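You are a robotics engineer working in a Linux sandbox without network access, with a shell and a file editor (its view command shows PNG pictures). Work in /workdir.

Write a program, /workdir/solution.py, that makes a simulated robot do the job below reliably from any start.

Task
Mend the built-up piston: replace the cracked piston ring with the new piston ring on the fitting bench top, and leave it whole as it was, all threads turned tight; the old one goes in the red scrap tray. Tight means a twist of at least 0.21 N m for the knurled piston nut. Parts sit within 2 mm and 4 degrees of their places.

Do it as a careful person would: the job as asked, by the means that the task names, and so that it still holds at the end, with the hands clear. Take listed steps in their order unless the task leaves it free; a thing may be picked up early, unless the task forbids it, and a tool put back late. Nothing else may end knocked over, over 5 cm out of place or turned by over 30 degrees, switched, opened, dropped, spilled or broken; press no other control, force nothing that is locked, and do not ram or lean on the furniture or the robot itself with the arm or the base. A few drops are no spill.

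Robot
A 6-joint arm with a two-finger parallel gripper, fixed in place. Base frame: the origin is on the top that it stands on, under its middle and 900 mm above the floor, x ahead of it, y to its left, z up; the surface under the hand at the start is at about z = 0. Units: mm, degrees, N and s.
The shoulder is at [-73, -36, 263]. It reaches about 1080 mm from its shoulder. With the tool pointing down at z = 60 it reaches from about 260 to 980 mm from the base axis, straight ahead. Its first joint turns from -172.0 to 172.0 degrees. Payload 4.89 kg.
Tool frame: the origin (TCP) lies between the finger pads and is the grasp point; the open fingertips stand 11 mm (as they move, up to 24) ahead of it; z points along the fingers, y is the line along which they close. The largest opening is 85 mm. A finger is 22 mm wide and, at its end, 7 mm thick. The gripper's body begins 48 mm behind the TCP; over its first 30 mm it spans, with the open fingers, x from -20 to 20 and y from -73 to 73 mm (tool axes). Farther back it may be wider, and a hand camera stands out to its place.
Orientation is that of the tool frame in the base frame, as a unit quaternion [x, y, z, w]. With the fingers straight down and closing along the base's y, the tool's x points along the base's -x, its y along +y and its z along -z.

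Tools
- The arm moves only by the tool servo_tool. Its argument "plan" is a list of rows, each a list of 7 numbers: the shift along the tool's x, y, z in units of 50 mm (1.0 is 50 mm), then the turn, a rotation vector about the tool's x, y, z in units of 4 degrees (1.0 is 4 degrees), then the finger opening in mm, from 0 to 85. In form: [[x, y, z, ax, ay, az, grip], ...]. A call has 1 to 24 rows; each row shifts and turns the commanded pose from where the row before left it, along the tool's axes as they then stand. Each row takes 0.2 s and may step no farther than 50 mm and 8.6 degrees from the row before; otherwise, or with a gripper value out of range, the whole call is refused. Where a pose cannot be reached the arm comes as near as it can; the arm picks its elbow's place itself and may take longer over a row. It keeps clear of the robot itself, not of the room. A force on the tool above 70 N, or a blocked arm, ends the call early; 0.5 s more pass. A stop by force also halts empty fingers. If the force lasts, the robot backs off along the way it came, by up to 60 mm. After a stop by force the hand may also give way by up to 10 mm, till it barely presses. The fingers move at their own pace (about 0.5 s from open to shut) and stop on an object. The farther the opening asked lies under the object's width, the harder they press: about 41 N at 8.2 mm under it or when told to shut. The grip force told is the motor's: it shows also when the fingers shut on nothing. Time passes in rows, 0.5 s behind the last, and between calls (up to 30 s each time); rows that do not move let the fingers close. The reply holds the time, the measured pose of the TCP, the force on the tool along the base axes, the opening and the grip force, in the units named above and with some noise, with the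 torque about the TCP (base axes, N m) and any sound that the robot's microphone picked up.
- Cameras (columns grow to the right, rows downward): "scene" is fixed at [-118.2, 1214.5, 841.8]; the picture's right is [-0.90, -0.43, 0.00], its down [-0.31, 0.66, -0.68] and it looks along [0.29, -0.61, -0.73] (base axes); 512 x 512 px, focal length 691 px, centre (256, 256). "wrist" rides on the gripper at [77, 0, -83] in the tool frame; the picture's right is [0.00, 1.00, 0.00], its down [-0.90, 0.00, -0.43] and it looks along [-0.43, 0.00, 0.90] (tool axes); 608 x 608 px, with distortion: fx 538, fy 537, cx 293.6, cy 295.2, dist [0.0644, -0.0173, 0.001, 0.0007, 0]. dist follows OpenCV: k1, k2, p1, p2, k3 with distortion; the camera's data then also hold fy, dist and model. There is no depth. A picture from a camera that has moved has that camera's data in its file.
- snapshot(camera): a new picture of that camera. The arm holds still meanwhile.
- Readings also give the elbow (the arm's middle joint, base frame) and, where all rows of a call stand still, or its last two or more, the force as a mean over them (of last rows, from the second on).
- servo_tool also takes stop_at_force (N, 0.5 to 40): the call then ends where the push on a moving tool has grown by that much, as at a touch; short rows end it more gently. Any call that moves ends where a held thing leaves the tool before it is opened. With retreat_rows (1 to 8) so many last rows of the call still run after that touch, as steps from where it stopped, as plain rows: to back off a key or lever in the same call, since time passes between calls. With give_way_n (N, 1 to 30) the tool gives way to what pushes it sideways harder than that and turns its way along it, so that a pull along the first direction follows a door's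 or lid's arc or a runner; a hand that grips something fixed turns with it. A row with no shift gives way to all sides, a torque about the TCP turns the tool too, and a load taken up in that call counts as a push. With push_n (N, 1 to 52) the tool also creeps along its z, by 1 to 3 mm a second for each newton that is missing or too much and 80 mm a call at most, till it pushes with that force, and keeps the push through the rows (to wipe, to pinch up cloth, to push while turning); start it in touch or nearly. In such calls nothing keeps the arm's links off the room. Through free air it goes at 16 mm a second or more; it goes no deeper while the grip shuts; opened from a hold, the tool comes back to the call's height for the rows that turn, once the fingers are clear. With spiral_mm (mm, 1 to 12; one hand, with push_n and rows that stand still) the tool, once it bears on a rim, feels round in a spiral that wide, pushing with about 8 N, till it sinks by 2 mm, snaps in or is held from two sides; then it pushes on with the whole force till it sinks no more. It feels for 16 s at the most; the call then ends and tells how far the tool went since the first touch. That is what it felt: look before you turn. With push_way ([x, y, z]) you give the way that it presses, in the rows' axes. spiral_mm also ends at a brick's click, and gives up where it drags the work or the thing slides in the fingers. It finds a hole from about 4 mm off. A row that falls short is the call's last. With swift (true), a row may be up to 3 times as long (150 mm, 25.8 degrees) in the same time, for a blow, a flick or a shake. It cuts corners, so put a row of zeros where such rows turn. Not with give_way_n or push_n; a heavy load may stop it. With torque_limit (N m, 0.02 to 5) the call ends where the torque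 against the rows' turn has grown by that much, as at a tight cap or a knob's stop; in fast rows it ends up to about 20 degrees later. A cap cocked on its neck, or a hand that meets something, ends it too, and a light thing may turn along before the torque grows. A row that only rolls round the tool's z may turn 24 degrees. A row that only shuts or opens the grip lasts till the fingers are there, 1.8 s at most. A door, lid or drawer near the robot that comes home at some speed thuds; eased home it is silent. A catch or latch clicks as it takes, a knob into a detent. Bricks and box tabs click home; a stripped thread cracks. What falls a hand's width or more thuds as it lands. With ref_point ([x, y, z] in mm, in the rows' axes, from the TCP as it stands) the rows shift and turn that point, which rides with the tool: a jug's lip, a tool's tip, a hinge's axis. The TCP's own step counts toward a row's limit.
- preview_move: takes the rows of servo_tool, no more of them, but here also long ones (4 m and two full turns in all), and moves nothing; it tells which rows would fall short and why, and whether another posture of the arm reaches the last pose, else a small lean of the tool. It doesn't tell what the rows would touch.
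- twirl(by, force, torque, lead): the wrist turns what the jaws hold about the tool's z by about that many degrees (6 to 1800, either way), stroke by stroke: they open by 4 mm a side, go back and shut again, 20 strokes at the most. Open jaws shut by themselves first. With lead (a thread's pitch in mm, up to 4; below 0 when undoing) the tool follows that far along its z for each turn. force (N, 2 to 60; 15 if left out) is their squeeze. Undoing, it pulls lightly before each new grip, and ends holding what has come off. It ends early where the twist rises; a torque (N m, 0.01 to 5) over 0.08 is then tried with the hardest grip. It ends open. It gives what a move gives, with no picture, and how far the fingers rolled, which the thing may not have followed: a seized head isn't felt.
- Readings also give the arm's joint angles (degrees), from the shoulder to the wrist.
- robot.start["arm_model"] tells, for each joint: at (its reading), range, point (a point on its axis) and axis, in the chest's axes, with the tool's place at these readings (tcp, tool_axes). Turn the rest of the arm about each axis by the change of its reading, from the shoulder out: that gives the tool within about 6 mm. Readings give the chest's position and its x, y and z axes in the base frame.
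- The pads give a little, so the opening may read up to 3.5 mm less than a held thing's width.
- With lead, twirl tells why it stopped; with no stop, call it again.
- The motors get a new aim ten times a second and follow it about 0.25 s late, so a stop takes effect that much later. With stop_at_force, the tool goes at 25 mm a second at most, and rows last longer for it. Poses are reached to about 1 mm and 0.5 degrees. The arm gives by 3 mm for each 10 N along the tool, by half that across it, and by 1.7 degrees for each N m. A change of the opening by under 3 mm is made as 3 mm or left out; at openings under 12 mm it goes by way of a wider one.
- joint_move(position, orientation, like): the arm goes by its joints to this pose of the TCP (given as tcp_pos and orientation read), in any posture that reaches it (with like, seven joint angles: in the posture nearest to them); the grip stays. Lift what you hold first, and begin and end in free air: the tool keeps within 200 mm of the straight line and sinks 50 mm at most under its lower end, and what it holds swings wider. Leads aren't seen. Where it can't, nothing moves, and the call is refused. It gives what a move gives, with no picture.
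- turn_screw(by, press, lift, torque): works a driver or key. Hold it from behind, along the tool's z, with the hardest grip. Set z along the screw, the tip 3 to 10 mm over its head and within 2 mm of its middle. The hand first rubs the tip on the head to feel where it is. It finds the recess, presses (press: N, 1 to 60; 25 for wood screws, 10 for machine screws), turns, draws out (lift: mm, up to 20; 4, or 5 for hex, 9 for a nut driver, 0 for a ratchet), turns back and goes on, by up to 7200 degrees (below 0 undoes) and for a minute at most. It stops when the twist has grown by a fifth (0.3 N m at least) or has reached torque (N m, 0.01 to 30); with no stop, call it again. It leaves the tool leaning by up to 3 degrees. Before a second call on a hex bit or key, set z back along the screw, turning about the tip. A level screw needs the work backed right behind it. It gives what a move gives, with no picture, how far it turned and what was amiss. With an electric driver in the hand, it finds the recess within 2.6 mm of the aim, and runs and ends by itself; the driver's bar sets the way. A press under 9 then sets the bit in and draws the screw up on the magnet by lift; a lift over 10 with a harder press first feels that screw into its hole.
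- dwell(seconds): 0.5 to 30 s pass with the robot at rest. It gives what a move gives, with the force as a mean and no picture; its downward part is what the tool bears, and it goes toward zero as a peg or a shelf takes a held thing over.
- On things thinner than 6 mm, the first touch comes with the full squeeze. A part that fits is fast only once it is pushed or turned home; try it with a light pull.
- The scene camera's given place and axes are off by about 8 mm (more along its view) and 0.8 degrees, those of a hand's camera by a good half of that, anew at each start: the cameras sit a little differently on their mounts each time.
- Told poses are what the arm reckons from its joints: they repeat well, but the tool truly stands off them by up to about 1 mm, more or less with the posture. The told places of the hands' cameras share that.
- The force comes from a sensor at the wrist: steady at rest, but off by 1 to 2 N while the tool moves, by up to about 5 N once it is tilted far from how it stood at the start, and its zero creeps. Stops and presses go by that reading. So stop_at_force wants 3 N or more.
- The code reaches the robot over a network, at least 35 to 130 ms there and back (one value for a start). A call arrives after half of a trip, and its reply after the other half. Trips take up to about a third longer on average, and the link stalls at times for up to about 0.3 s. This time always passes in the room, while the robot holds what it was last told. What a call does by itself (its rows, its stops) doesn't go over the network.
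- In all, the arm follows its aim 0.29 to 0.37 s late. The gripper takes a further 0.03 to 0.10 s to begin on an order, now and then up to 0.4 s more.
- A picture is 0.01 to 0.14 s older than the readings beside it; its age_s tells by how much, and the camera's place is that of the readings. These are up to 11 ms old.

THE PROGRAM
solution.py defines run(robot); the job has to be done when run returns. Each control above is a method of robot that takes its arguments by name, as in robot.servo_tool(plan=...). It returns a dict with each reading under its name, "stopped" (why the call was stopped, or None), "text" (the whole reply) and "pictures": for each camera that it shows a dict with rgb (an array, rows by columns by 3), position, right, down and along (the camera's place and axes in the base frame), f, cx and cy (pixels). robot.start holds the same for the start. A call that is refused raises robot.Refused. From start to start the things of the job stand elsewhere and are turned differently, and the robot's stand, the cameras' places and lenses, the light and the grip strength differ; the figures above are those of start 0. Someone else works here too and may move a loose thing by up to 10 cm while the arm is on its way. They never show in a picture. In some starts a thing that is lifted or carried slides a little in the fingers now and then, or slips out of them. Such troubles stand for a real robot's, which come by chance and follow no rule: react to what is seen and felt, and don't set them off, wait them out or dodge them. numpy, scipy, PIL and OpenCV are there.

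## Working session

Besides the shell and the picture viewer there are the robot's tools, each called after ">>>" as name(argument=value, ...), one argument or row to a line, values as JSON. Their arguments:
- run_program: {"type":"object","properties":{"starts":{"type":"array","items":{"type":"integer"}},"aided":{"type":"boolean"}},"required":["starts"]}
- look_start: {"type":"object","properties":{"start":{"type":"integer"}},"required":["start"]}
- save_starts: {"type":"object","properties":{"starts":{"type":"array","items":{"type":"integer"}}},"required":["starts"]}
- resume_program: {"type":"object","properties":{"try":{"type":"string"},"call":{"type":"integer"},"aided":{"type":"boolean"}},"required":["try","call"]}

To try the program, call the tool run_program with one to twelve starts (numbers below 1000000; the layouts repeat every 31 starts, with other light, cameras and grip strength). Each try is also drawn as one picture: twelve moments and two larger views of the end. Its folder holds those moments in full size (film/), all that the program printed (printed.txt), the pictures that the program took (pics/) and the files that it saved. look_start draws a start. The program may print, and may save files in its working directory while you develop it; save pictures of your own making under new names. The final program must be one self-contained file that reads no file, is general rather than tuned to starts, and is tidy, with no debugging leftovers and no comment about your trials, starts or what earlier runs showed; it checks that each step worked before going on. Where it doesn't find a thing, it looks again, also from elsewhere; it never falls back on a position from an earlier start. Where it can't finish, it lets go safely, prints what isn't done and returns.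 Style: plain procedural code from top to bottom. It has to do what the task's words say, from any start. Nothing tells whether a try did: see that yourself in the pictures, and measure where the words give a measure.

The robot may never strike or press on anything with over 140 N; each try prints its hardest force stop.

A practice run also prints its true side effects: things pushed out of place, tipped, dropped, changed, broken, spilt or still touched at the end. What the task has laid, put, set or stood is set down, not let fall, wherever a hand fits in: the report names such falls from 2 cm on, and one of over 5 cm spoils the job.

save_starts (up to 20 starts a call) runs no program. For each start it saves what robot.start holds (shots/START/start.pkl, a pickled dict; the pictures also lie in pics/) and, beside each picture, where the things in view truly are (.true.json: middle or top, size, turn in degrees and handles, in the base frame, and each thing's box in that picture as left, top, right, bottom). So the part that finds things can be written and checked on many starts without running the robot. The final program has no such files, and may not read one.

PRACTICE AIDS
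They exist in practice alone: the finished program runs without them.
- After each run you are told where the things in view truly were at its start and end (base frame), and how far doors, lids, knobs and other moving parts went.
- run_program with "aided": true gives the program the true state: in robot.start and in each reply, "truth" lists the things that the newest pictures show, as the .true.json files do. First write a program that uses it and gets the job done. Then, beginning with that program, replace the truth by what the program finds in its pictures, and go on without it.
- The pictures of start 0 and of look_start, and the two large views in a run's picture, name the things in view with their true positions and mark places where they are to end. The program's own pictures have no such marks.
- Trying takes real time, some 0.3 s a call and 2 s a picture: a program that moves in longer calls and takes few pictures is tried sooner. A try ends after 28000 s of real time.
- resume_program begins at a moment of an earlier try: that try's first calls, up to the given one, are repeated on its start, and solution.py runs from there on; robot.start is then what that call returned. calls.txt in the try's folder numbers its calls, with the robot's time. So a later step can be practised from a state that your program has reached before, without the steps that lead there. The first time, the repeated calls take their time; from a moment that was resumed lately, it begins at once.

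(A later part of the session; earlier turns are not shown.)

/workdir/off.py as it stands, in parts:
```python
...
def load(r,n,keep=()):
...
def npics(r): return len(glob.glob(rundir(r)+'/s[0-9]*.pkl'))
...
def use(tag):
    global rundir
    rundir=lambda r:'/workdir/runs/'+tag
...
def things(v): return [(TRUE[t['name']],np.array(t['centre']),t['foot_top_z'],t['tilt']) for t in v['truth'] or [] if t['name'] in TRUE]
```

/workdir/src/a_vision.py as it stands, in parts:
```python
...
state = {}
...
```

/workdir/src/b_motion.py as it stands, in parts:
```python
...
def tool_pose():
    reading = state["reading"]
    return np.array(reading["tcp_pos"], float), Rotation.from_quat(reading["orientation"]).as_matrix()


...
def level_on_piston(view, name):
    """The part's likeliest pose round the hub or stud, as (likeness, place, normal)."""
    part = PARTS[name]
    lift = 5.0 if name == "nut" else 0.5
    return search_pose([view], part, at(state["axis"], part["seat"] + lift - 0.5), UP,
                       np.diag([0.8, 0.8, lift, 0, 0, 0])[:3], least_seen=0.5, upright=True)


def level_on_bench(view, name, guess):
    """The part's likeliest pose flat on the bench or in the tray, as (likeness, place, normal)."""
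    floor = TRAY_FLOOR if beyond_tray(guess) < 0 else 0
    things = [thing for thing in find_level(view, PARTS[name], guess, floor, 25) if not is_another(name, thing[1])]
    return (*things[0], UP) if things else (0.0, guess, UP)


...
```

```bash
cd /workdir && cat src/b_motion.py | tail -n +421; echo ------; cat src/c_debug.py; echo -----; cat build.sh off.py lg.sh
```

```text
    if name == "nut" and on_piston(place) and tilt_of(normal) < 5:
        if not unscrew(robot):
            return False
    else:
        set_fingers(robot, PARTS[name]["width"] - 12)
        if not grips(name):
            set_fingers(robot, PARTS[name]["width"] + 15)
            return False
        note_hold(name, place, normal)
    aim = state["aim"]
    clear = STUD_TOP + 8 - held_pose()[0][2] if on_piston(place) else 10
    if not move(robot, aim[:3] + max(clear, 5) * UP, aim[3], unit(aim[4:]), pace=5, stop_at_force=18):
        let_go(robot)
        return False
    rise(robot)
    return True


def carry(robot, place, yaw, normal=UP, **options):
    """Move so that the held part comes to this place with this normal."""
    offset, held_normal = state["hold"]
    levelling = Rotation.align_vectors([[0, 0, -1]], [held_normal])[0].as_matrix()
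    hand = -(hand_axes(yaw, normal) @ levelling)[:, 2]
    return move(robot, place - hand_axes(yaw, hand) @ offset, yaw, hand, **options)


def set_down(robot, place):
    """Lower the held part until the bench or tray bears it, and let go; tells whether that was done."""
    name = state["held"]
    yaw, normal = best_approach(name, place, UP, (0, -4, 4, -8, 8, -12, 12, -16, 16))
    place = place + PARTS[name]["width"] / 2 * np.hypot(*normal[:2]) * UP
    go_over(robot, place, yaw=yaw)
    carry(robot, place + 32 * UP, yaw, normal, pace=20)
    for depth, pace in ((-6, 5), (4, 2), (12, 2)):
        if not carry(robot, place - depth * UP, yaw, normal, pace=pace, stop_at_force=4):
            break
    if not state["reading"]["stopped"] or held_pose()[0][2] > place[2] + 4.5:
        rise(robot)
        return False
    state["where"][name] = at(held_pose()[0], 0)
    let_go(robot, 10)
    rise(robot)
    return True


def free_spot(name):
    """A place on the bare bench near the piston with room round it."""
    spots = level_grid(state["axis"], 0, 250, 6.0).reshape(-1, 3)
    room = obstacles(name).query(spots[:, :2])[0]
    distance = np.linalg.norm(spots[:, :2] - state["axis"], axis=1)
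    stretch = np.linalg.norm(spots[:, :2] - FIRST_JOINT, axis=1)
    usable = (room > 45) & (distance > 135) & (stretch > 350) & (stretch < 860) & (beyond_tray(spots) > 0)
    if not usable.any():
        raise Stuck(f"there is no room on the bench for the {name}")
    return spots[usable][(np.minimum(room, 85) - 0.3 * distance)[usable].argmax()]


def put_on_bench(robot):
    name = state["held"]
    for _ in range(5):
        spot = free_spot(name)
        go_over(robot, spot)
        view = past_held_part(measure_hold(robot)[0])
        grid = level_grid(spot, 0, 100, 4.0)
        seen, bare = bench_cover(view, grid)
        taken = (seen & ~bare)[np.linalg.norm(grid - spot, axis=-1) < 45].mean() > 0.1
        taken |= any(score > 0.5 for score, _ in find_level(view, RING, spot, 0, 70))
        if not taken and set_down(robot, spot):
            return
        state["clutter"] = np.concatenate([state["clutter"], circle(spot, UP, 25, 0, 12)[0][:, :2]])
    raise Stuck(f"the {name} could not be set down")


def put_in_tray(robot):
    for _ in range(3):
        locate_tray(robot)
        measure_hold(robot)
        if set_down(robot, at(state["tray"][0], TRAY_FLOOR)):
            return
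    raise Stuck("the cracked ring could not be set down in the tray")


def put_on_piston(robot):
    """Lower the held part over the stud and hub onto its seat; one that sits badly in the hand goes back to the bench."""
    name, axis = state["held"], state["axis"]
    seat = THREAD_START if name == "nut" else PARTS[name]["seat"]
    entry = STUD_TOP if name in ("nut", "follower") else HUB_TOP
    yaw = rest_yaw(axis)
    for shift in [(0, 0), (0, 0), *(1.1 * heading(yaw + np.array([0, 180, 90, 270])))]:
        go_over(robot, axis)
        if not measure_hold(robot)[1] or tilt_of(-state["hold"][1]) > 8:
            break
        xy = axis + shift
        if not carry(robot, at(xy, entry + 3), yaw, pace=4, stop_at_force=5):
            continue
        xy = xy + 0.7 * (xy - held_pose()[0][:2])
        for _ in range(3):
            carry(robot, at(xy, seat - 4), yaw, pace=2, stop_at_force=5)
            height = held_pose()[0][2]
            if height < seat + 1.5 or height > entry - 1.5:
                break
        if height < seat + 2:
            state["where"][name] = at(axis, seat)
            let_go(robot)
            return
    put_on_bench(robot)


def bring(robot, name, arrived, put):
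    """Take a part from wherever it is and put it, until it is seen to have arrived."""
    for _ in range(9):
        place, normal = locate(robot, name)
        if arrived(robot, name, place, normal):
            return
        try:
            if pick_up(robot, name, place, normal):
                put(robot)
        except Slipped:
            print(f"The {name} slipped out of the fingers; looking for it.")
        state["opening"] = max(state["opening"], PARTS[name]["width"] + 10)
        rise(robot)
        state["opening"] = 85.0
    raise Stuck(f"the {name} could not be brought to its place")


def lies_on_bench(robot, name, place, normal):
    return place[2] < 3 and tilt_of(normal) < 4 and beyond_tray(place) > 0


def lies_in_tray(robot, name, place, normal):
    if place[2] > TRAY_FLOOR + 4:
        return False
    locate_tray(robot)
    return beyond_tray(place) < -20


def is_seated(robot, name, place, normal):
    highest = THREAD_START if name == "nut" else PARTS[name]["seat"]
    return (np.linalg.norm(place[:2] - state["axis"]) < 1.9 and tilt_of(normal) < 3.5
            and PARTS[name]["seat"] - 2 < place[2] < highest + 1.8)


# ---------------------------------------------------------------- the nut

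def meet_nut(robot):
    """Look how high the nut stands on the stud and put the open fingers round it; returns that height."""
    nut, axis, yaw = PARTS["nut"], state["axis"], state["aim"][3]
    score, place, _ = level_on_piston(look(robot), "nut")
    if score < 0.4:
        return None
    state["opening"] = nut["width"] + 14
    tcp = at(axis, place[2] + nut["margin"] + finger_reach(nut["width"]))
    return place[2] if move(robot, tcp, yaw, pace=3, stop_at_force=6) else None


def unscrew(robot):
    """Turn the nut off the stud; tells whether it is in the hand."""
    for _ in range(10):
        height = meet_nut(robot)
        if height is None:
            return False
        if height < PARTS["nut"]["seat"] + 1:
            stop = take_reading(robot.twirl(by=-450, force=30, lead=-PITCH, torque=1.0))
        else:
            stop = take_reading(robot.twirl(by=-1800, force=20, lead=-PITCH))
        if stop and "come off" in stop and grips("nut"):
            state["opening"] = PARTS["nut"]["width"] - 12
            depth = PARTS["nut"]["margin"] + finger_reach(PARTS["nut"]["width"])
            note_hold("nut", tool_pose()[0] - depth * UP, UP)
            return True
        set_fingers(robot, PARTS["nut"]["width"] + 14)
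    raise Stuck("the nut does not come off")


def turn_wrist(robot, by, turn, **options):
    """Roll the hand clockwise as seen from above; tells whether nothing stopped it."""
    aim = state["aim"]
    return move(robot, aim[:3], aim[3] - by, unit(aim[4:]), turn=turn, **options)


def start_thread(robot):
    """Turn the loose nut under a light push; tells whether it then holds against a light pull."""
    set_fingers(robot, PARTS["nut"]["width"] + 14)
    turn_wrist(robot, state["aim"][3] - rest_yaw(state["axis"]) - 150, 8)
    if meet_nut(robot) is None:
        return False
    set_fingers(robot, PARTS["nut"]["width"] - 12)
    for _ in range(3):
        if take_reading(robot.servo_tool(plan=[[0, 0, 0, 0, 0, 2.5, state["opening"]]] * 10, push_n=4, torque_limit=0.2)):
            break
    aim = state["aim"]
    holds = not move(robot, aim[:3] + 4.5 * UP, aim[3], unit(aim[4:]), pace=1, stop_at_force=5)
    if not holds:
        move(robot, aim[:3] - UP, aim[3], unit(aim[4:]), pace=1, stop_at_force=4)
    set_fingers(robot, PARTS["nut"]["width"] + 14)
    return holds


def tighten(robot):
    """Give the nut a slow turn with the hardest grip; returns the twist that it bore."""
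    turn_wrist(robot, state["aim"][3] - rest_yaw(state["axis"]) - 40, 8)
    if meet_nut(robot) is None:
        return 0.0
    slack = state["reading"]["wrist_torque"][2]
    set_fingers(robot, 0)
    twist = 0.0
    for _ in range(45):
        turn_wrist(robot, 2 if twist > 0.12 else 3, 1.5)
        twist = state["reading"]["wrist_torque"][2] - slack
        if twist > TIGHT:
            break
    set_fingers(robot, PARTS["nut"]["width"] + 14)
    return twist


def screw_on(robot):
    """Fit the nut, run it down the stud and tighten it."""
    seat = PARTS["nut"]["seat"]
    for _ in range(3):
        bring(robot, "nut", is_seated, put_on_piston)
        if not reach_for(robot, "nut", at(state["axis"], state["where"]["nut"][2]), UP):
            continue
        for _ in range(9):
            height = meet_nut(robot)
            if height is None:
                break
            if height > THREAD_START - 1.5 and not start_thread(robot):
                continue
            if height > seat + 1 and not take_reading(robot.twirl(by=1800, force=20, lead=PITCH)):
                set_fingers(robot, PARTS["nut"]["width"] + 14)
                continue
            set_fingers(robot, PARTS["nut"]["width"] + 14)
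            twist = tighten(robot)
            if twist > TIGHT and (meet_nut(robot) or np.inf) < seat + 1.2:
                return twist
    raise Stuck("the nut could not be tightened on its seat")


# ---------------------------------------------------------------- the job

def withdraw(robot):
    """Set down what is still held, and take the open hand up and away from the work."""
    try:
        if state["held"]:
            put_on_bench(robot)
    except (Slipped, Stuck):
        if state["held"]:
            aim = state["aim"]
            move(robot, at(aim, 10), aim[3], unit(aim[4:]), pace=5, stop_at_force=4)
    let_go(robot)
    rise(robot, 250)


def run(robot):
    state.clear()
    state.update(mount=np.zeros(6), held=None, opening=85.0)
    take_reading(robot.start)
    steps = [("find the piston, the new ring and the tray", survey, ())]
    steps += [(f"take off the {name}", bring, (name, lies_on_bench, put_on_bench))
              for name in ("nut", "follower", "sound ring", "spacer")]
    steps += [("put the cracked ring in the tray", bring, ("cracked ring", lies_in_tray, put_in_tray))]
    steps += [(f"fit the {name}", bring, (name, is_seated, put_on_piston))
              for name in ("new ring", "spacer", "sound ring", "follower")]
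    steps += [("fit and tighten the nut", screw_on, ())]
    try:
        while steps:
            _, step, arguments = steps[0]
            step(robot, *arguments)
            steps.pop(0)
        print("The piston is mended and its nut is tight.")
    except (Stuck, robot.Refused) as trouble:
        print(f"Stopped: {trouble}. Not done: {'; '.join(step[0] for step in steps)}.")
    withdraw(robot)
------


# ---------------------------------------------------------------- DEV ONLY
import pickle, time, traceback
np.set_printoptions(precision=2, suppress=True, linewidth=220)
_dev = dict(n=0, calls=0, depth=0, truth=[])


def _fmt(x):
    if isinstance(x, dict): return '{}'
    if isinstance(x, (float, np.floating)): return '%.2f' % x
    if isinstance(x, np.ndarray): return str(x.round(2)) if x.size < 10 else 'arr'
    if isinstance(x, (tuple, list)): return '(' + ', '.join(_fmt(y) for y in x[:4]) + ')'
    if callable(x) or isinstance(x, _Robot): return ''
    return str(x)


def _trace(name, enter=False, args=True):
    f = globals()[name]
    def g(*a, **k):
        head = name + '(' + (' '.join(_fmt(x) for x in a if _fmt(x) not in ('', '{}', '({})')) if args else '') + ')'
        if enter: print('  ' * _dev['depth'] + '>', head, 't=%.0f call=%d' % (state['reading']['t'], _dev['calls']))
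        _dev['depth'] += 1
        try: r = f(*a, **k)
        finally: _dev['depth'] -= 1
        extra = ''
        if name == 'measure_hold' and state['held']: extra = 'hold ' + _fmt(state['hold']) + ' tilt %.1f' % tilt_of(-state['hold'][1])
        if name == 'calibrate': extra = 'mount ' + _fmt(state['mount'])
        if not enter or r is not None: print('  ' * _dev['depth'] + ' ', head, '->', _fmt(r), extra, '#%d' % (_dev['n'] - 1))
        return r
    globals()[name] = g


for _n in ('bring', 'survey', 'screw_on', 'pick_up', 'put_on_bench', 'put_on_piston', 'put_in_tray', 'start_thread', 'tighten', 'withdraw'): _trace(_n, True)
for _n in ('search_pose', 'calibrate'): _trace(_n, args=False)
for _n in ('find_tray', 'level_on_bench', 'examine', 'best_approach', 'measure_hold', 'meet_nut', 'free_spot', 'set_down', 'find_piston'): _trace(_n)


class _Robot:
    def __init__(self, robot):
        self.robot, self.start, self.Refused = robot, robot.start, robot.Refused

    def __getattr__(self, name):
        def call(**k):
            r = getattr(self.robot, name)(**k)
            _dev['calls'] += 1
            if name == 'snapshot':
                keep = {key: (value if key != 'reading' else {a: b for a, b in value.items() if a not in ('pictures', 'arm_model')}) for key, value in state.items() if key != 'clutter'}
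                pic = dict(list(r['pictures'].values())[0]); pic.pop('rgb')
                pickle.dump(dict(pic=pic, state=keep, truth=r.get('truth'), call=_dev['calls']), open('s%03d.pkl' % _dev['n'], 'wb'))
                if 'clutter' in state: np.save('clutter.npy', state['clutter'])
                _dev['n'] += 1
            elif r['stopped'] or name == 'twirl' or 'push_n' in k or state['opening'] == 0:
                held = held_pose()[0] if state['held'] else None
                state_before = state['reading']; state['reading'] = r
                held = held_pose()[0] if state['held'] else None
                state['reading'] = state_before
                print('  ' * _dev['depth'] + '   .', name, {a: b for a, b in k.items() if a != 'plan'}, 't', r['t'], r['tcp_pos'], 'part', _fmt(held), 'F', r['contact_force'], 'Tz', r['wrist_torque'][2], 'w', r['gripper_width'], r['gripper_force'], 'j7', r['joint angles'][-1], (r['stopped'] or '')[:70], [l for l in r['text'].split('\n') if 'sound' in l or 'hear' in l or 'rolled' in l])
            return r
        return call


_run = run
def run(robot):
    try: _run(_Robot(robot))
    except Exception: traceback.print_exc(file=__import__('sys').stdout)
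    print('END t', state['reading']['t'], 'calls', _dev['calls'], 'pics', _dev['n'], 'cpu', time.process_time())
-----
#!/bin/sh
cd /workdir
if [ "$1" = final ]; then cat src/a_vision.py src/b_motion.py > solution.py; else cat src/a_vision.py src/b_motion.py src/c_debug.py > solution.py; fi
python3 -m py_compile solution.py && wc -l solution.py
import pickle,glob,json,os,sys,time
exec(open('/workdir/src/a_vision.py').read()+open('/workdir/src/b_motion.py').read())
np.set_printoptions(precision=2,suppress=True,linewidth=220)
def rundir(r): return glob.glob('/workdir/runs/%03d_*'%r)[0]
class R:
    def __init__(s,pic): s.pic=pic
    def snapshot(s,camera): return dict(pictures=dict(wrist=s.pic))
def load(r,n,keep=()):
    d=rundir(r); s=pickle.load(open(f'{d}/s{n:03d}.pkl','rb'))
    fs=sorted(f for f in glob.glob(d+'/pics/*.png'))
    fs=[f for f in fs if not os.path.basename(f).startswith('000_')]
    fs.sort(key=lambda f:int(os.path.basename(f).split('_')[0]))
    pic=dict(s['pic'],rgb=cv2.imread(fs[n])[...,::-1].copy())
    old={k:state[k] for k in keep if k in state}
    state.clear(); state.update(s['state']); state.update(old)
    if os.path.exists(d+'/clutter.npy'): state['clutter']=np.load(d+'/clutter.npy')
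    v=look(R(pic)); v['truth']=s['truth']; v['tag']=f'{r}/{n}'
    return v
def npics(r): return len(glob.glob(rundir(r)+'/s[0-9]*.pkl'))
def crop(v,centre,half,size=600,fits=(),gamma=1.0,mask=False):
    c=project(v,np.array(centre,float)); k=size/(2*half)
    M=np.array([[k,0,size/2-k*c[0]],[0,k,size/2-k*c[1]]])
    rgb=255*(v['rgb']/255)**gamma
    if mask: rgb=rgb*(0.5+0.5*v['clear'][...,None])+(1-v['clear'][...,None])*[0,60,0]
    im=cv2.warpAffine(rgb.astype(np.uint8)[...,::-1].copy(),M,(size,size),flags=cv2.INTER_CUBIC)
    for shape,place,normal in fits:
        for rr,h,sd in shape['edges']:
            P,o=circle(place,normal,rr,h,60); P=P[facing(v,P,o,sd)]; u=project(v,P); ok=visible(v,P,u)
            for p,o in zip(u@M[:,:2].T+M[:,2],ok): cv2.circle(im,tuple((p*16).round().astype(int)),16,(0,255,0) if o else (255,0,255),-1,cv2.LINE_AA,4)
    cv2.putText(im,v['tag'],(3,16),0,.6,(0,255,255),2)
    return im
def sheet(ims,cols,out='/workdir/v/a.png'):
    ims=list(ims)
    while len(ims)%cols: ims.append(ims[0]*0)
    cv2.imwrite(out,np.vstack([np.hstack(ims[i:i+cols]) for i in range(0,len(ims),cols)]))
def use(tag):
    global rundir
    rundir=lambda r:'/workdir/runs/'+tag
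TRUE={'knurled piston nut':'nut','piston follower':'follower','bronze spacer ring':'spacer','cracked piston ring':'cracked ring','piston ring':'ring'}
def things(v): return [(TRUE[t['name']],np.array(t['centre']),t['foot_top_z'],t['tilt']) for t in v['truth'] or [] if t['name'] in TRUE]
#!/bin/sh
# compact log: lg.sh dir
grep -v "best_approach\|level_on_bench\|free_spot\|calibrate\|servo_tool {} t.*\[\]$\|set_down(\|pick_up(.*True" runs/$1/printed.txt | sed 's/stopped in row \([0-9]*\): the force.*/STOP\1/; s/  */ /g; s/\[ /[/g' | cut -c1-${2:-170}
```

```bash
cd /workdir && cat t6.py t7.py; ls runs; ./lg.sh 010_start1 150 | tail -50
```

```text
from off import *
import off
ims=[]
print(list(PARTS))
for tag in sys.argv[1:]:
    use(tag); print(tag)
    for n in range(10,npics(0)):
        v=load(0,n); tcp,ax=tool_pose()
        if state['held'] or abs(tcp[2]-170)>3 or np.linalg.norm(tcp[:2]-state['axis'])>3: continue
        top=max([(f[0],k) for k,c,f,t in things(v) if np.linalg.norm(c[:2]-state['axis'])<5] or [(0,'none')])
        print('  ',n,'%-22s'%str(top),' '.join('%.2f(%5.1f)'%(lambda r:(r[0],r[1][2]))(level_on_piston(v,k)) for k in PARTS))
from off import *
ims=[]
for tag,n in(('010_start0',30),('010_start1',31),('010_start2',31),('010_start3',33)):
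    use(tag); v=load(0,n); s,p,nn=level_on_bench(v,'cracked ring',state['where']['cracked ring']); sh=PARTS['cracked ring']
    print(tag,s,edge_evidence(v,sh,p,nn),face_match(v,sh,p,nn),sample(v['rgb'],project(v,circle(p,nn,28.2,7,24)[0])).mean(0))
    ims.append(crop(v,p,150,500))
for tag,n in(('010_start0',27),('010_start1',28),('010_start2',28),('010_start3',30)):
    use(tag); v=load(0,n); s,p,nn=level_on_piston(v,'cracked ring')
    print(tag,s,p); ims.append(crop(v,p+10*UP,130,500,[(sh,p,nn)]))
sheet(ims,4)
003_start0
004_start0
005_start0
006_start0
007_start0
008_start0
009_start1
010_start0
010_start1
010_start2
010_start3
 . twirl {'by': -1800, 'force': 20, 'lead': -1.5} t 271.0 [93.7, 570.0, 144.2] part None F [-1.0, 0.1, -0.8] Tz 0.01 w 28.1 38.8 j7 -149.7 it has come
 > put_on_bench() t=272 call=48
 search_pose() -> (0.57, [-26.89 634.73 127.81], [-0. -0.01 1. ]) #17
 measure_hold() -> ({}, True) hold ([-0.72 0.22 27.39], [0.01 0. -1. ]) tilt 0.5 #17
 . servo_tool {'stop_at_force': 4} t 283.8 [-26.3, 633.9, 26.2] part [-26.63 634.41 -1.2 ] F [-0.7, -0.1, 1.4] Tz 0.01 w 28.1 39.1 j7 -0.3 STOP6
 examine(nut [-26.63 634.41 0. ] False) -> ([-26.57 633.02 -0. ], [0. 0. 1.]) #18
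> bring(follower) t=289 call=58
 search_pose() -> (0.72, [93.62 569.3 93.39], [0. 0. 1.]) #19
 examine(follower [93.71 568.96 94. ] False) -> ([93.62 569.3 93.39], [0. 0. 1.]) #19
 > pick_up(follower [93.62 569.3 93.39] [0. 0. 1.]) t=291 call=60
 > put_on_bench() t=300 call=66
 search_pose() -> (0.65, [-32.25 515. 132.84], [-0. 0. 1.]) #20
 measure_hold() -> ({}, True) hold ([-0.19 -0.19 21.26], [-0. -0.01 -1. ]) tilt 0.4 #20
 . servo_tool {'stop_at_force': 4} t 308.5 [-32.5, 515.1, 21.1] part [-32.11 515.45 -0.15] F [-0.6, 0.4, -1.4] Tz 0.02 w 59.6 38.5 j7 0.1 STOP5
 examine(follower [-32.11 515.45 0. ] False) -> ([-32.78 514.92 -0. ], [0. 0. 1.]) #21
> bring(sound ring) t=313 call=76
 search_pose() -> (0.77, [93.87 569.62 86.17], [-0. -0. 1.]) #22
 examine(sound ring [93.71 568.96 87. ] False) -> ([93.87 569.62 86.17], [-0. -0. 1.]) #22
 > pick_up(sound ring [93.87 569.62 86.17] [-0. -0. 1.]) t=316 call=78
 > put_on_bench() t=325 call=84
 search_pose() -> (0.69, [207.6 490.85 133.59], [-0.01 -0.01 1. ]) #23
 measure_hold() -> ({}, True) hold ([0.19 -0.03 21.01], [0.01 0. -1. ]) tilt 0.6 #23
 . servo_tool {'stop_at_force': 4} t 333.9 [207.2, 491.4, 20.6] part [206.98 491.23 -0.41] F [-0.3, 0.2, 0.7] Tz 0.01 w 60.3 38.9 j7 -0.5 STOP5
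 examine(sound ring [206.98 491.23 0. ] False) -> ([206.74 490.73 -0. ], [0. 0. 1.]) #24
> bring(spacer) t=339 call=94
 search_pose() -> (0.74, [93.59 569.1 76.91], [0. -0. 1.]) #25
 examine(spacer [93.71 568.96 77. ] False) -> ([93.59 569.1 76.91], [0. -0. 1.]) #25
 > pick_up(spacer [93.59 569.1 76.91] [0. -0. 1.]) t=341 call=96
 > put_on_bench() t=352 call=102
 search_pose() -> (0.65, [209.29 648.05 131.18], [0. -0.01 1. ]) #26
 measure_hold() -> ({}, True) hold ([-0.61 -0.13 23.22], [0. 0. -1.]) tilt 0.3 #26
 . servo_tool {'stop_at_force': 4} t 361.7 [207.7, 646.8, 22.5] part [207.84 647.22 -0.72] F [-0.9, 0.4, 1.2] Tz 0.02 w 58.8 38.4 j7 -24.0 STOP6
 examine(spacer [207.84 647.22 0. ] False) -> ([207.35 646.38 -0. ], [0. 0. 1.]) #27
> bring(cracked ring) t=366 call=112
 search_pose() -> (0.52, [93.75 569.14 69.72], [-0. 0. 1.]) #28
 examine(cracked ring [93.71 568.96 70. ] False) -> ([93.75 569.14 69.72], [-0. 0. 1.]) #28
 > pick_up(cracked ring [93.75 569.14 69.72] [-0. 0. 1.]) t=368 call=114
 > put_in_tray() t=380 call=120
 find_tray([153.71 784.96] 130) -> (0.75, [153.71 782.96], 105.00) #29
 search_pose() -> (0.63, [153.16 784.59 180.2 ], [-0. -0.01 1. ]) #30
 measure_hold() -> ({}, True) hold ([0.04 -0.27 20.9 ], [0.01 0. -1. ]) tilt 0.6 #30
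 . servo_tool {'stop_at_force': 4} t 389.8 [153.5, 783.0, 24.0] part [153.47 782.65 3.1 ] F [-0.8, 0.2, 1.8] Tz 0.01 w 60.3 38.8 j7 23.6 STOP6
 examine(cracked ring [153.47 782.65 0. ] False) -> None #31
 search_pose() -> (0.39, [153.57 782.41 3.53], [0.01 0.01 1. ]) #35
 examine(cracked ring [154.12 783.64 0. ] True) -> None #35
 search_pose() -> (0.35, [206.78 490.44 0.18], [0.01 0.02 1. ]) #40
 examine(cracked ring [198.26 495.76 -0. ] True) -> None #40
Stopped: the cracked ring was not found. Not done: put the cracked ring in the tray; fit the new ring; fit the spacer; fit the sound ring; fit the fol
> withdraw() t=440 call=156
END t 442.0 calls 157 pics 44 cpu 52.108719486
```

```bash
cd /workdir && cat > t8.py <<'E'
from off import *
import off
# compare channel variants: likeness of present vs absent things
def variant(v,gamma,chroma,scale):
    rgb=v['rgb']
    g=255*((rgb+8)/263)**gamma*scale
    mix=np.array([[0.33,0.34,0.33],[chroma,-chroma,0],[0,chroma,-chroma]],np.float32)
    return dict(v,channels=cv2.GaussianBlur(g.astype(np.float32)@mix.T,(0,0),0.8))
V=[(1,1,1),(1,1.8,1),(0.5,1,1.3),(0.5,1.5,1.3),(0.5,2,1.3),(0.3,1.5,2.0)]
print(V)
for tag,n in(('010_start0',30),('010_start1',31),('010_start2',31),('010_start3',33)):
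    use(tag); v=load(0,n); print(tag,'tray',np.median(v['rgb'].reshape(-1,3),0),[round(level_on_bench(variant(v,*x),'cracked ring',state['where']['cracked ring'])[0],2) for x in V])
for tag in ('010_start0','010_start1','010_start2','010_start3'):
    use(tag); print(tag)
    for n in range(10,npics(0)):
        v=load(0,n); tcp,ax=tool_pose()
        if state['held'] or abs(tcp[2]-170)>3 or np.linalg.norm(tcp[:2]-state['axis'])>3: continue
        top=max([(f[0],k) for k,c,f,t in things(v) if np.linalg.norm(c[:2]-state['axis'])<5] or [(0,'none')])
        k=top[1] if top[1]!='ring' else ('sound ring' if top[0]>80 else 'new ring')
        above={'nut':None,'follower':'nut','sound ring':'follower','spacer':'sound ring','cracked ring':'spacer','new ring':'spacer'}.get(k)
        if k=='none': continue
        print('  ',n,'%-14s'%k,' '.join('%.2f/%.2f'%(level_on_piston(variant(v,*x),k)[0],level_on_piston(variant(v,*x),above)[0] if above else 0) for x in V))
E
time python3 t8.py
```

```text
[(1, 1, 1), (1, 1.8, 1), (0.5, 1, 1.3), (0.5, 1.5, 1.3), (0.5, 2, 1.3), (0.3, 1.5, 2.0)]
010_start0 tray [223. 198. 150.] [0.58, 0.66, 0.65, 0.69, 0.73, 0.74]
010_start1 tray [151. 135. 112.] [0.38, 0.5, 0.52, 0.61, 0.68, 0.69]
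010_start2 tray [151. 134. 107.] [0.52, 0.57, 0.65, 0.67, 0.69, 0.73]
010_start3 tray [193. 168. 127.] [0.58, 0.66, 0.68, 0.72, 0.76, 0.77]
010_start0
   12 nut            0.74/0.00 0.76/0.00 0.74/0.00 0.76/0.00 0.77/0.00 0.77/0.00
   18 follower       0.83/0.18 0.84/0.18 0.82/0.17 0.82/0.17 0.83/0.18 0.83/0.18
   21 sound ring     0.85/0.32 0.89/0.33 0.81/0.30 0.85/0.33 0.87/0.33 0.85/0.33
   24 spacer         0.66/0.27 0.69/0.32 0.63/0.26 0.65/0.30 0.67/0.32 0.66/0.30
   27 cracked ring   0.61/0.36 0.63/0.38 0.68/0.40 0.70/0.42 0.71/0.44 0.74/0.45
   34 new ring       0.70/0.31 0.73/0.35 0.69/0.32 0.71/0.33 0.73/0.34 0.73/0.34
   37 spacer         0.59/0.28 0.65/0.32 0.56/0.27 0.60/0.31 0.64/0.32 0.61/0.30
   40 sound ring     0.82/0.22 0.86/0.34 0.79/0.29 0.82/0.33 0.85/0.36 0.83/0.35
   43 follower       0.80/0.19 0.81/0.19 0.79/0.15 0.80/0.16 0.80/0.17 0.80/0.15
   46 nut            0.72/0.00 0.77/0.00 0.71/0.00 0.74/0.00 0.77/0.00 0.75/0.00
010_start1
   12 nut            0.77/0.00 0.80/0.00 0.77/0.00 0.80/0.00 0.82/0.00 0.81/0.00
   19 follower       0.71/0.12 0.73/0.12 0.72/0.12 0.73/0.12 0.74/0.12 0.76/0.12
   22 sound ring     0.76/0.27 0.80/0.29 0.76/0.26 0.79/0.29 0.82/0.30 0.81/0.30
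   25 spacer         0.73/0.29 0.80/0.34 0.72/0.29 0.77/0.32 0.79/0.35 0.77/0.34
   28 cracked ring   0.52/0.24 0.55/0.26 0.62/0.30 0.64/0.31 0.66/0.33 0.69/0.35
010_start2
   12 nut            0.78/0.00 0.80/0.00 0.79/0.00 0.81/0.00 0.83/0.00 0.82/0.00
   19 follower       0.76/0.13 0.77/0.13 0.79/0.13 0.79/0.12 0.79/0.13 0.82/0.13
   22 sound ring     0.81/0.21 0.84/0.23 0.81/0.20 0.83/0.21 0.85/0.22 0.85/0.21
   25 spacer         0.81/0.26 0.85/0.31 0.79/0.26 0.81/0.26 0.83/0.32 0.81/0.31
   28 cracked ring   0.54/0.24 0.56/0.26 0.63/0.27 0.64/0.31 0.66/0.33 0.69/0.35
   35 new ring       0.63/0.17 0.66/0.18 0.66/0.18 0.67/0.18 0.69/0.20 0.70/0.20
   38 spacer         0.78/0.23 0.83/0.27 0.77/0.22 0.80/0.25 0.82/0.33 0.81/0.26
   41 sound ring     0.81/0.21 0.84/0.23 0.80/0.20 0.83/0.20 0.84/0.21 0.84/0.21
   47 follower       0.77/0.13 0.79/0.14 0.80/0.13 0.80/0.13 0.81/0.14 0.83/0.14
   50 nut            0.78/0.00 0.82/0.00 0.78/0.00 0.81/0.00 0.83/0.00 0.82/0.00
010_start3
   12 nut            0.77/0.00 0.80/0.00 0.78/0.00 0.81/0.00 0.82/0.00 0.82/0.00
   21 follower       0.82/0.13 0.83/0.14 0.83/0.13 0.84/0.13 0.84/0.13 0.86/0.14
   24 sound ring     0.82/0.23 0.85/0.24 0.81/0.21 0.83/0.22 0.85/0.23 0.84/0.22
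   27 spacer         0.83/0.25 0.85/0.30 0.80/0.25 0.82/0.28 0.84/0.31 0.82/0.28
   30 cracked ring   0.54/0.24 0.57/0.24 0.63/0.28 0.65/0.32 0.66/0.32 0.69/0.33
   37 new ring       0.65/0.17 0.68/0.19 0.65/0.17 0.67/0.18 0.69/0.19 0.69/0.18
   40 spacer         0.66/0.25 0.70/0.29 0.62/0.25 0.64/0.28 0.67/0.29 0.64/0.29
   43 sound ring     0.81/0.24 0.84/0.22 0.80/0.19 0.83/0.20 0.84/0.21 0.84/0.20
   49 follower       0.84/0.13 0.85/0.14 0.84/0.13 0.85/0.14 0.85/0.14 0.86/0.14
   52 nut            0.80/0.00 0.84/0.00 0.79/0.00 0.82/0.00 0.84/0.00 0.83/0.00
real	3m23.006s
user	3m21.560s
sys	0m1.568s
```

```bash
cd /workdir && ./lg.sh 010_start3 190 | awk '/bring\(follower\)/{c++} c>=2' | head -120; ./lg.sh 010_start3 220 | grep twirl | head
```

```text
> bring(follower) t=689 call=192
 examine(follower [687.04 -23.13 -0. ] False) -> ([686.93 -22.88 0. ], [0. 0. 1.]) #44
 > pick_up(follower [686.93 -22.88 0. ] [0. 0. 1.]) t=691 call=194
 > put_on_piston() t=704 call=201
 search_pose() -> (0.74, [620.23 -143.6 133.17], [0.01 -0.01 1. ]) #45
 measure_hold() -> ({}, True) hold ([0.66 0.67 21.13], [-0.01 -0.01 -1. ]) tilt 0.9 #45
 . servo_tool {'stop_at_force': 5} t 710.0 [620.9, -144.5, 126.4] part [620.74 -143.84 105.26] F [-1.2, 0.3, -1.9] Tz 0.0 w 59.5 36.7 j7 0.0 STOP11
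 . servo_tool {'stop_at_force': 5} t 711.2 [620.9, -144.5, 126.0] part [620.74 -143.84 104.86] F [-1.3, 0.7, 0.0] Tz 0.01 w 59.5 37.1 j7 0.0 STOP3
 . servo_tool {'stop_at_force': 5} t 712.5 [620.9, -144.5, 126.0] part [620.74 -143.84 104.86] F [-1.2, 0.6, 0.2] Tz 0.0 w 59.5 36.2 j7 0.0 STOP3
 search_pose() -> (0.74, [620.45 -143.2 133.3 ], [0.01 -0.02 1. ]) #46
 measure_hold() -> ({}, True) hold ([0.69 0.77 21.7 ], [-0.02 -0.01 -1. ]) tilt 1.2 #46
 . servo_tool {'stop_at_force': 5} t 720.3 [620.5, -144.5, 118.1] part [620.61 -143.67 96.39] F [-2.2, -0.7, 0.4] Tz -0.01 w 59.5 36.6 j7 -0.2 STOP16
 . servo_tool {'stop_at_force': 5} t 721.6 [620.5, -144.5, 118.1] part [620.53 -143.83 96.39] F [-1.8, -0.8, 0.9] Tz 0.01 w 59.5 37.3 j7 0.0 STOP3
 . servo_tool {'stop_at_force': 5} t 723.0 [620.5, -144.5, 118.1] part [620.53 -143.83 96.39] F [-1.4, -1.1, 1.2] Tz -0.01 w 59.5 37.0 j7 0.1 STOP4
 search_pose() -> (0.73, [620.18 -142.74 132.66], [0.02 -0.02 1. ]) #47
 measure_hold() -> ({}, True) hold ([0.69 0.68 21.74], [-0.03 -0. -1. ]) tilt 1.9 #47
 . servo_tool {'stop_at_force': 5} t 728.6 [621.5, -145.3, 140.9] part [621.85 -144.81 119.15] F [-0.5, -0.4, -0.8] Tz 0.0 w 59.5 36.8 j7 -0.2 STOP5
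 search_pose() -> (0.71, [619.44 -142.19 133.83], [0.08 -0.04 1. ]) #48
 measure_hold() -> ({}, True) hold ([0.89 0.71 21.77], [-0.09 0. -1. ]) tilt 5.0 #48
 . servo_tool {'stop_at_force': 5} t 736.6 [618.7, -143.6, 116.4] part [619.97 -143.38 94.64] F [-0.5, -1.3, -0.7] Tz 0.01 w 59.5 36.5 j7 -0.3 STOP17
 search_pose() -> (0.84, [620.15 -143.41 94.19], [0. -0. 1.]) #49
 examine(follower [620.42 -143.65 94. ] False) -> ([620.15 -143.41 94.19], [0. -0. 1.]) #49
> screw_on() t=740 call=228
 > bring(nut) t=740 call=228
 examine(nut [529.9 -245.91 -0. ] False) -> ([529.79 -245.71 -0. ], [0. 0. 1.]) #50
 > pick_up(nut [529.79 -245.71 -0. ] [0. 0. 1.]) t=742 call=230
 > put_on_piston() t=755 call=237
 search_pose() -> (0.80, [621.67 -142.93 127.18], [-0. 0. 1.]) #51
 measure_hold() -> ({}, True) hold ([-0.82 0.74 27.42], [0. 0. -1.]) tilt 0.2 #51
 . servo_tool {'stop_at_force': 5} t 760.1 [619.6, -144.0, 140.0] part [620.63 -143.67 112.58] F [0.0, -0.9, 0.7] Tz -0.04 w 26.8 36.4 j7 -0.1 STOP7
 search_pose() -> (0.80, [621. -143.8 112.27], [-0. 0. 1.]) #52
 examine(nut [620.42 -143.65 113.2 ] False) -> ([621. -143.8 112.27], [-0. 0. 1.]) #52
 search_pose() -> (0.79, [621.14 -143.79 112.26], [-0. 0. 1.]) #53
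 meet_nut() -> 112.26 #53
 > start_thread() t=770 call=250
 search_pose() -> (0.61, [620.04 -142.89 112.07], [-0. -0. 1.]) #54
 meet_nut() -> 112.07 #54
 . servo_tool {'push_n': 4, 'torque_limit': 0.2} t 781.4 [620.3, -144.1, 138.6] part None F [-2.9, -1.7, 4.6] Tz 0.03 w 27.6 36.8 j7 -50.4 []
 . servo_tool {'push_n': 4, 'torque_limit': 0.2} t 784.1 [620.0, -143.9, 138.0] part None F [-4.1, -2.2, 5.0] Tz 0.04 w 27.6 36.8 j7 49.6 []
 . servo_tool {'push_n': 4, 'torque_limit': 0.2} t 786.9 [620.0, -143.9, 137.5] part None F [-1.7, -2.1, 2.4] Tz 0.03 w 27.6 36.6 j7 149.5 []
 . servo_tool {'stop_at_force': 5} t 788.9 [620.0, -143.9, 137.5] part None F [-0.4, -1.8, -0.3] Tz 0.0 w 27.6 36.5 j7 149.5 STOP5
 start_thread() -> True #54
 . twirl {'by': 1800, 'force': 20, 'lead': 1.5} t 851.6 [620.0, -144.3, 133.8] part None F [-0.8, 0.3, -0.4] Tz -0.01 w 41.2 0.2 j7 149.5 ['fingers rolled: 900.0']
 search_pose() -> (0.61, [619.56 -143.7 107.21], [0. -0. 1.]) #55
 meet_nut() -> 107.21 #55
 . twirl {'by': 1800, 'force': 20, 'lead': 1.5} t 915.4 [620.3, -143.9, 129.4] part None F [-0.3, -0.6, -0.5] Tz -0.01 w 40.8 0.0 j7 149.8 ['fingers rolled: 900.0']
 search_pose() -> (0.55, [619.4 -143.73 103.31], [-0. -0. 1.]) #56
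 meet_nut() -> 103.31 #56
 > tighten() t=919 call=269
 search_pose() -> (0.62, [621.18 -143.14 103.4 ], [-0. 0. 1.]) #57
 meet_nut() -> 103.40 #57
 tighten() -> 0.33 #57
 search_pose() -> (0.68, [620.36 -144.39 103.06], [-0. 0. 1.]) #58
 meet_nut() -> 103.06 #58
 screw_on() -> 0.33 #58
The piston is mended and its nut is tight.
> withdraw() t=986 call=320
END t 989.9 calls 322 pics 59 cpu 58.201481401
 . twirl {'by': -450, 'force': 30, 'lead': -1.5, 'torque': 1.0} t 113.3 [619.6, -143.8, 132.0] part None F [-0.7, -0.7, -0.7] Tz 0.01 w 41.6 0.0 j7 -89.8 ['fingers rolled: -450.0']
 . twirl {'by': -1800, 'force': 20, 'lead': -1.5} t 190.5 [619.8, -144.7, 135.8] part None F [-0.5, -1.1, 0.0] Tz 0.0 w 40.8 0.0 j7 -150.3 ['fingers rolled: -960.0']
 . twirl {'by': -1800, 'force': 20, 'lead': -1.5} t 269.1 [620.1, -144.4, 139.5] part None F [-0.3, -1.6, 0.0] Tz 0.0 w 40.8 0.1 j7 -150.0 ['fingers rolled: -900.0']
 . twirl {'by': -1800, 'force': 20, 'lead': -1.5} t 341.2 [619.9, -144.3, 139.7] part None F [-0.5, -1.3, -0.5] Tz -0.02 w 40.0 0.1 j7 32.8 ['fingers rolled: -294.0']
 . twirl {'by': -1800, 'force': 20, 'lead': -1.5} t 415.4 [619.9, -144.0, 139.6] part None F [-0.8, -0.6, -0.7] Tz -0.02 w 40.4 0.0 j7 33.4 ['fingers rolled: -355.0']
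 . twirl {'by': -1800, 'force': 20, 'lead': -1.5} t 470.1 [619.8, -144.2, 144.6] part None F [-0.5, -1.0, -0.8] Tz -0.02 w 27.2 37.3 j7 32.6 it has come off its thread and is still held ['fingers rolled: -294.0']
 . twirl {'by': 1800, 'force': 20, 'lead': 1.5} t 851.6 [620.0, -144.3, 133.8] part None F [-0.8, 0.3, -0.4] Tz -0.01 w 41.2 0.2 j7 149.5 ['fingers rolled: 900.0']
 . twirl {'by': 1800, 'force': 20, 'lead': 1.5} t 915.4 [620.3, -143.9, 129.4] part None F [-0.3, -0.6, -0.5] Tz -0.01 w 40.8 0.0 j7 149.8 ['fingers rolled: 900.0']
```

```bash
cd /workdir && ./lg.sh 010_start2 190 | awk '/bring\(follower\)/{c++} c>=2' | head -24; ./lg.sh 010_start2 190 | grep -A12 "bring(follower)" | head -14; ls runs/010_start2 | head -20; grep -v "^ \|^>" runs/010_start2/printed.txt | head
```

```text
> bring(follower) t=504 call=184
 examine(follower [736.02 -22.75 -0. ] False) -> ([736.18 -22.92 -0. ], [0. 0. 1.]) #42
 > pick_up(follower [736.18 -22.92 -0. ] [0. 0. 1.]) t=506 call=186
 pick_up(follower [736.18 -22.92 -0. ] [0. 0. 1.]) -> False #42
 examine(follower [736.18 -22.92 -0. ] False) -> None #43
 examine(follower [824.27 6. 0. ] True) -> ([824.13 5.95 -0. ], [0. 0. 1.]) #45
 > pick_up(follower [824.13 5.95 -0. ] [0. 0. 1.]) t=526 call=199
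 > put_on_piston() t=540 call=206
 search_pose() -> (0.68, [668.16 -142.56 133.82], [-0.01 -0.01 1. ]) #46
 measure_hold() -> ({}, True) hold ([0.54 0.14 21.58], [-0. -0.01 -1. ]) tilt 0.6 #46
 . servo_tool {'stop_at_force': 5} t 548.3 [670.3, -143.9, 115.9] part [669.91 -143.77 94.32] F [-0.7, 0.3, -1.4] Tz 0.01 w 59.6 46.9 j7 0.3 STOP17
 search_pose() -> (0.78, [669.51 -143.34 94.18], [0. -0. 1.]) #47
 examine(follower [669.68 -143.57 94. ] False) -> ([669.51 -143.34 94.18], [0. -0. 1.]) #47
> screw_on() t=552 call=214
 > bring(nut) t=552 call=214
 examine(nut [579.21 -244.64 -0. ] False) -> ([578.95 -244.53 -0. ], [0. 0. 1.]) #48
 > pick_up(nut [578.95 -244.53 -0. ] [0. 0. 1.]) t=554 call=216
 > put_on_piston() t=567 call=223
 search_pose() -> (0.72, [671.09 -143.95 127.46], [-0.01 -0. 1. ]) #49
 measure_hold() -> ({}, True) hold ([-1.39 0.34 27.54], [0.01 -0. -1. ]) tilt 0.6 #49
 . servo_tool {'stop_at_force': 5} t 573.0 [669.5, -143.8, 139.8] part [670.65 -143.98 112.25] F [-0.1, -1.4, 0.0] Tz 0.02 w 26.9 46.9 j7 0.1 STOP7
 search_pose() -> (0.78, [670.36 -143.81 112.14], [-0. 0. 1.]) #50
 examine(nut [669.68 -143.57 113.2 ] False) -> ([670.36 -143.81 112.14], [-0. 0. 1.]) #50
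 search_pose() -> (0.71, [670.25 -143.87 112.34], [-0. 0. 1.]) #51
> bring(follower) t=297 call=58
 search_pose() -> (0.77, [669.69 -143.76 94.03], [0. -0. 1.]) #19
 examine(follower [669.68 -143.57 94. ] False) -> ([669.69 -143.76 94.03], [0. -0. 1.]) #19
 > pick_up(follower [669.69 -143.76 94.03] [0. -0. 1.]) t=300 call=60
 > put_on_bench() t=311 call=66
 search_pose() -> (0.72, [736.49 -23.57 132.9 ], [-0. -0. 1.]) #20
 measure_hold() -> ({}, True) hold ([-0.68 0.17 21.1 ], [0. -0.01 -1. ]) tilt 0.4 #20
 . servo_tool {'stop_at_force': 4} t 320.6 [735.5, -22.8, 21.4] part [736.02 -22.85 0.29] F [0.0, -0.2, 0.7] Tz 0.01 w 59.9 46.5 j7 0.1 STOP5
 examine(follower [736.02 -22.85 0. ] False) -> ([736.02 -22.75 -0. ], [0. 0. 1.]) #21
> bring(sound ring) t=325 call=76
 search_pose() -> (0.82, [669.95 -143.7 86.41], [-0. 0. 1.]) #22
 examine(sound ring [669.68 -143.57 87. ] False) -> ([669.95 -143.7 86.41], [-0. 0. 1.]) #22
 > pick_up(sound ring [669.95 -143.7 86.41] [-0. 0. 1.]) t=328 call=78
--
calls.txt
clutter.npy
film
film.png
pics
printed.txt
s000.pkl
s001.pkl
s002.pkl
s003.pkl
s004.pkl
s005.pkl
s006.pkl
s007.pkl
s008.pkl
s009.pkl
s010.pkl
s011.pkl
s012.pkl
s013.pkl
The piston is mended and its nut is tight.
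END t 802.1 calls 301 pics 57 cpu 55.137673122
```

```bash
cd /workdir && cat > t9.py <<'E'
from off import *
use('010_start2')
for n in (20,21,41,42,43,44,45):
    v=load(0,n); print(n,tool_pose()[0],[(k,c.round(1)) for k,c,f,t in things(v) if k in('follower','nut')])
E
python3 t9.py
```

```text
20 [735.8 -23.5 154. ] [('follower', array([737., -24., 138.])), ('nut', array([ 579., -245.,    7.]))]
21 [735.5 -22.9 155.2] [('follower', array([736., -23.,   5.])), ('nut', array([ 579., -245.,    7.]))]
41 [ 669.4 -143.7  169.4] [('follower', array([736., -23.,   5.])), ('nut', array([ 579., -245.,    7.]))]
42 [735.9 -22.9 155.2] [('follower', array([736., -23.,   5.])), ('nut', array([ 579., -245.,    7.]))]
43 [736.  -23.  154.8] [('follower', array([824.,   6.,   5.])), ('nut', array([ 579., -245.,    7.]))]
44 [687.8 -11.  260.1] [('follower', array([824.,   6.,   5.])), ('nut', array([ 579., -245.,    7.]))]
45 [824.6   6.1 154.9] [('follower', array([824.,   6.,   5.])), ('nut', array([ 579., -245.,    7.]))]
```

```bash
cd /workdir && python3 - <<'E'
import json,glob,collections,numpy as np
d=collections.defaultdict(list)
for n in range(20):
    fs=glob.glob(f'shots/{n}/pics/*scene*.true.json')
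    T=json.load(open(fs[0]))
    T=T if isinstance(T,list) else T.get('things',T)
    if n==0: print(json.dumps(T)[:2500])
    ax=[t for t in T if 'follower' in t['name']]
    for t in T:
        c=t.get('centre') or t.get('top') or t.get('middle')
        d[t['name']].append((t.get('size'),t.get('foot_top_z'),round(float(np.linalg.norm(np.array(c[:2])-ax[0]['centre'][:2]))) if ax and c else None))
for k,v in d.items(): print(k,len(v),v[0][:2],sorted(x[2] for x in v if x[2] is not None))
E
```

```text
[{"name": "piston ring", "centre": [36.0, 708.0, 4.0], "size": [61.0, 61.0, 7.0], "yaw": 40.0, "tilt": 0, "foot_top_z": [0.0, 7.0], "box": [302, 367, 346, 407]}, {"name": "bronze spacer ring", "centre": [144.0, 670.0, 82.0], "size": [59.0, 59.0, 10.0], "yaw": 90.0, "tilt": 0, "foot_top_z": [77.0, 87.0], "box": [244, 310, 286, 325]}, {"name": "piston ring", "centre": [144.0, 670.0, 90.0], "size": [61.0, 61.0, 7.0], "yaw": 90.0, "tilt": 0, "foot_top_z": [87.0, 94.0], "box": [243, 303, 287, 321]}, {"name": "piston follower", "centre": [144.0, 670.0, 99.0], "size": [60.0, 60.0, 10.0], "yaw": 90.0, "tilt": 0, "foot_top_z": [94.0, 104.0], "box": [243, 280, 287, 317]}, {"name": "knurled piston nut", "centre": [144.0, 670.0, 110.0], "size": [28.0, 27.0, 13.0], "yaw": 90.0, "tilt": 0, "foot_top_z": [104.0, 117.0], "box": [255, 282, 275, 303]}, {"name": "cracked piston ring", "centre": [144.0, 670.0, 74.0], "size": [61.0, 61.0, 7.0], "yaw": 90.0, "tilt": 0, "foot_top_z": [70.0, 77.0], "box": [243, 307, 287, 328]}, {"name": "scrap tray", "top": [204.0, 914.0, 4.0], "size": [124.0, 104.0], "yaw": 115.0}, {"name": "ear defenders", "centre": [-296.0, 490.0, 418.0], "size": [126.0, 191.0, 82.0], "yaw": -90.0, "tilt": 102, "foot_top_z": [316.0, 520.0], "handles": [[-291.0, 490.0, 511.0]]},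 {"name": "steel parts dish", "centre": [-176.0, 300.0, 21.0], "size": [150.0, 146.0, 42.0], "yaw": 90.0, "tilt": 0, "foot_top_z": [0.0, 42.0], "box": [493, 197, 512, 256]}, {"name": "job card", "centre": [-136.0, 470.0, 0.0], "size": [127.0, 76.0, 1.0], "yaw": 96.0, "tilt": 0, "foot_top_z": [0.0, 1.0], "box": [455, 272, 512, 346]}, {"name": "ink pad", "centre": [-136.0, 640.0, 8.0], "size": [110.0, 144.0, 16.0], "yaw": 90.0, "tilt": 0, "foot_top_z": [0.0, 16.0], "box": [396, 341, 512, 447]}]
piston ring 40 ([61.0, 61.0, 7.0], [0.0, 7.0]) [0, 0, 0, 0, 0, 0, 0, 0, 0, 0, 0, 0, 0, 0, 0, 0, 0, 0, 0, 0, 97, 98, 101, 112, 113, 114, 120, 120, 139, 143, 148, 150, 161, 172, 188, 196, 205, 222, 227, 241]
bronze spacer ring 20 ([59.0, 59.0, 10.0], [77.0, 87.0]) [0, 0, 0, 0, 0, 0, 0, 0, 0, 0, 0, 0, 0, 0, 0, 0, 0, 0, 0, 0]
piston follower 20 ([60.0, 60.0, 10.0], [94.0, 104.0]) [0, 0, 0, 0, 0, 0, 0, 0, 0, 0, 0, 0, 0, 0, 0, 0, 0, 0, 0, 0]
knurled piston nut 20 ([28.0, 27.0, 13.0], [104.0, 117.0]) [0, 0, 0, 0, 0, 0, 0, 0, 0, 0, 0, 0, 0, 0, 0, 0, 0, 0, 0, 0]
cracked piston ring 20 ([61.0, 61.0, 7.0], [70.0, 77.0]) [0, 0, 0, 0, 0, 0, 0, 0, 0, 0, 0, 0, 0, 0, 0, 0, 0, 0, 0, 0]
scrap tray 16 ([124.0, 104.0], None) [145, 166, 168, 178, 181, 190, 195, 196, 206, 207, 210, 213, 222, 227, 239, 251]
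ear defenders 10 ([126.0, 191.0, 82.0], [316.0, 520.0]) [475, 475, 475, 475, 475, 475, 475, 475, 475, 476]
steel parts dish 7 ([150.0, 146.0, 42.0], [0.0, 42.0]) [489, 489, 489, 489, 489, 489, 489]
job card 9 ([127.0, 76.0, 1.0], [0.0, 1.0]) [344, 344, 344, 344, 344, 344, 344, 344, 344]
ink pad 10 ([110.0, 144.0, 16.0], [0.0, 16.0]) [281, 282, 282, 282, 282, 282, 282, 282, 282, 282]
red scrap tray 4 ([130.0, 110.0, 26.0], [0.0, 26.0]) [145, 190, 210, 222]
pipe wrench 6 ([338.0, 79.0, 30.0], [171.0, 511.0]) [458, 458, 458, 458, 459, 459]
rubber stamp 6 ([62.0, 32.0, 78.0], [0.0, 78.0]) [297, 297, 297, 297, 297, 298]
flat screwdriver 2 ([214.0, 34.0, 31.0], [296.0, 511.0]) [644, 644]
vice jaw 1 (None, None) [669]
```

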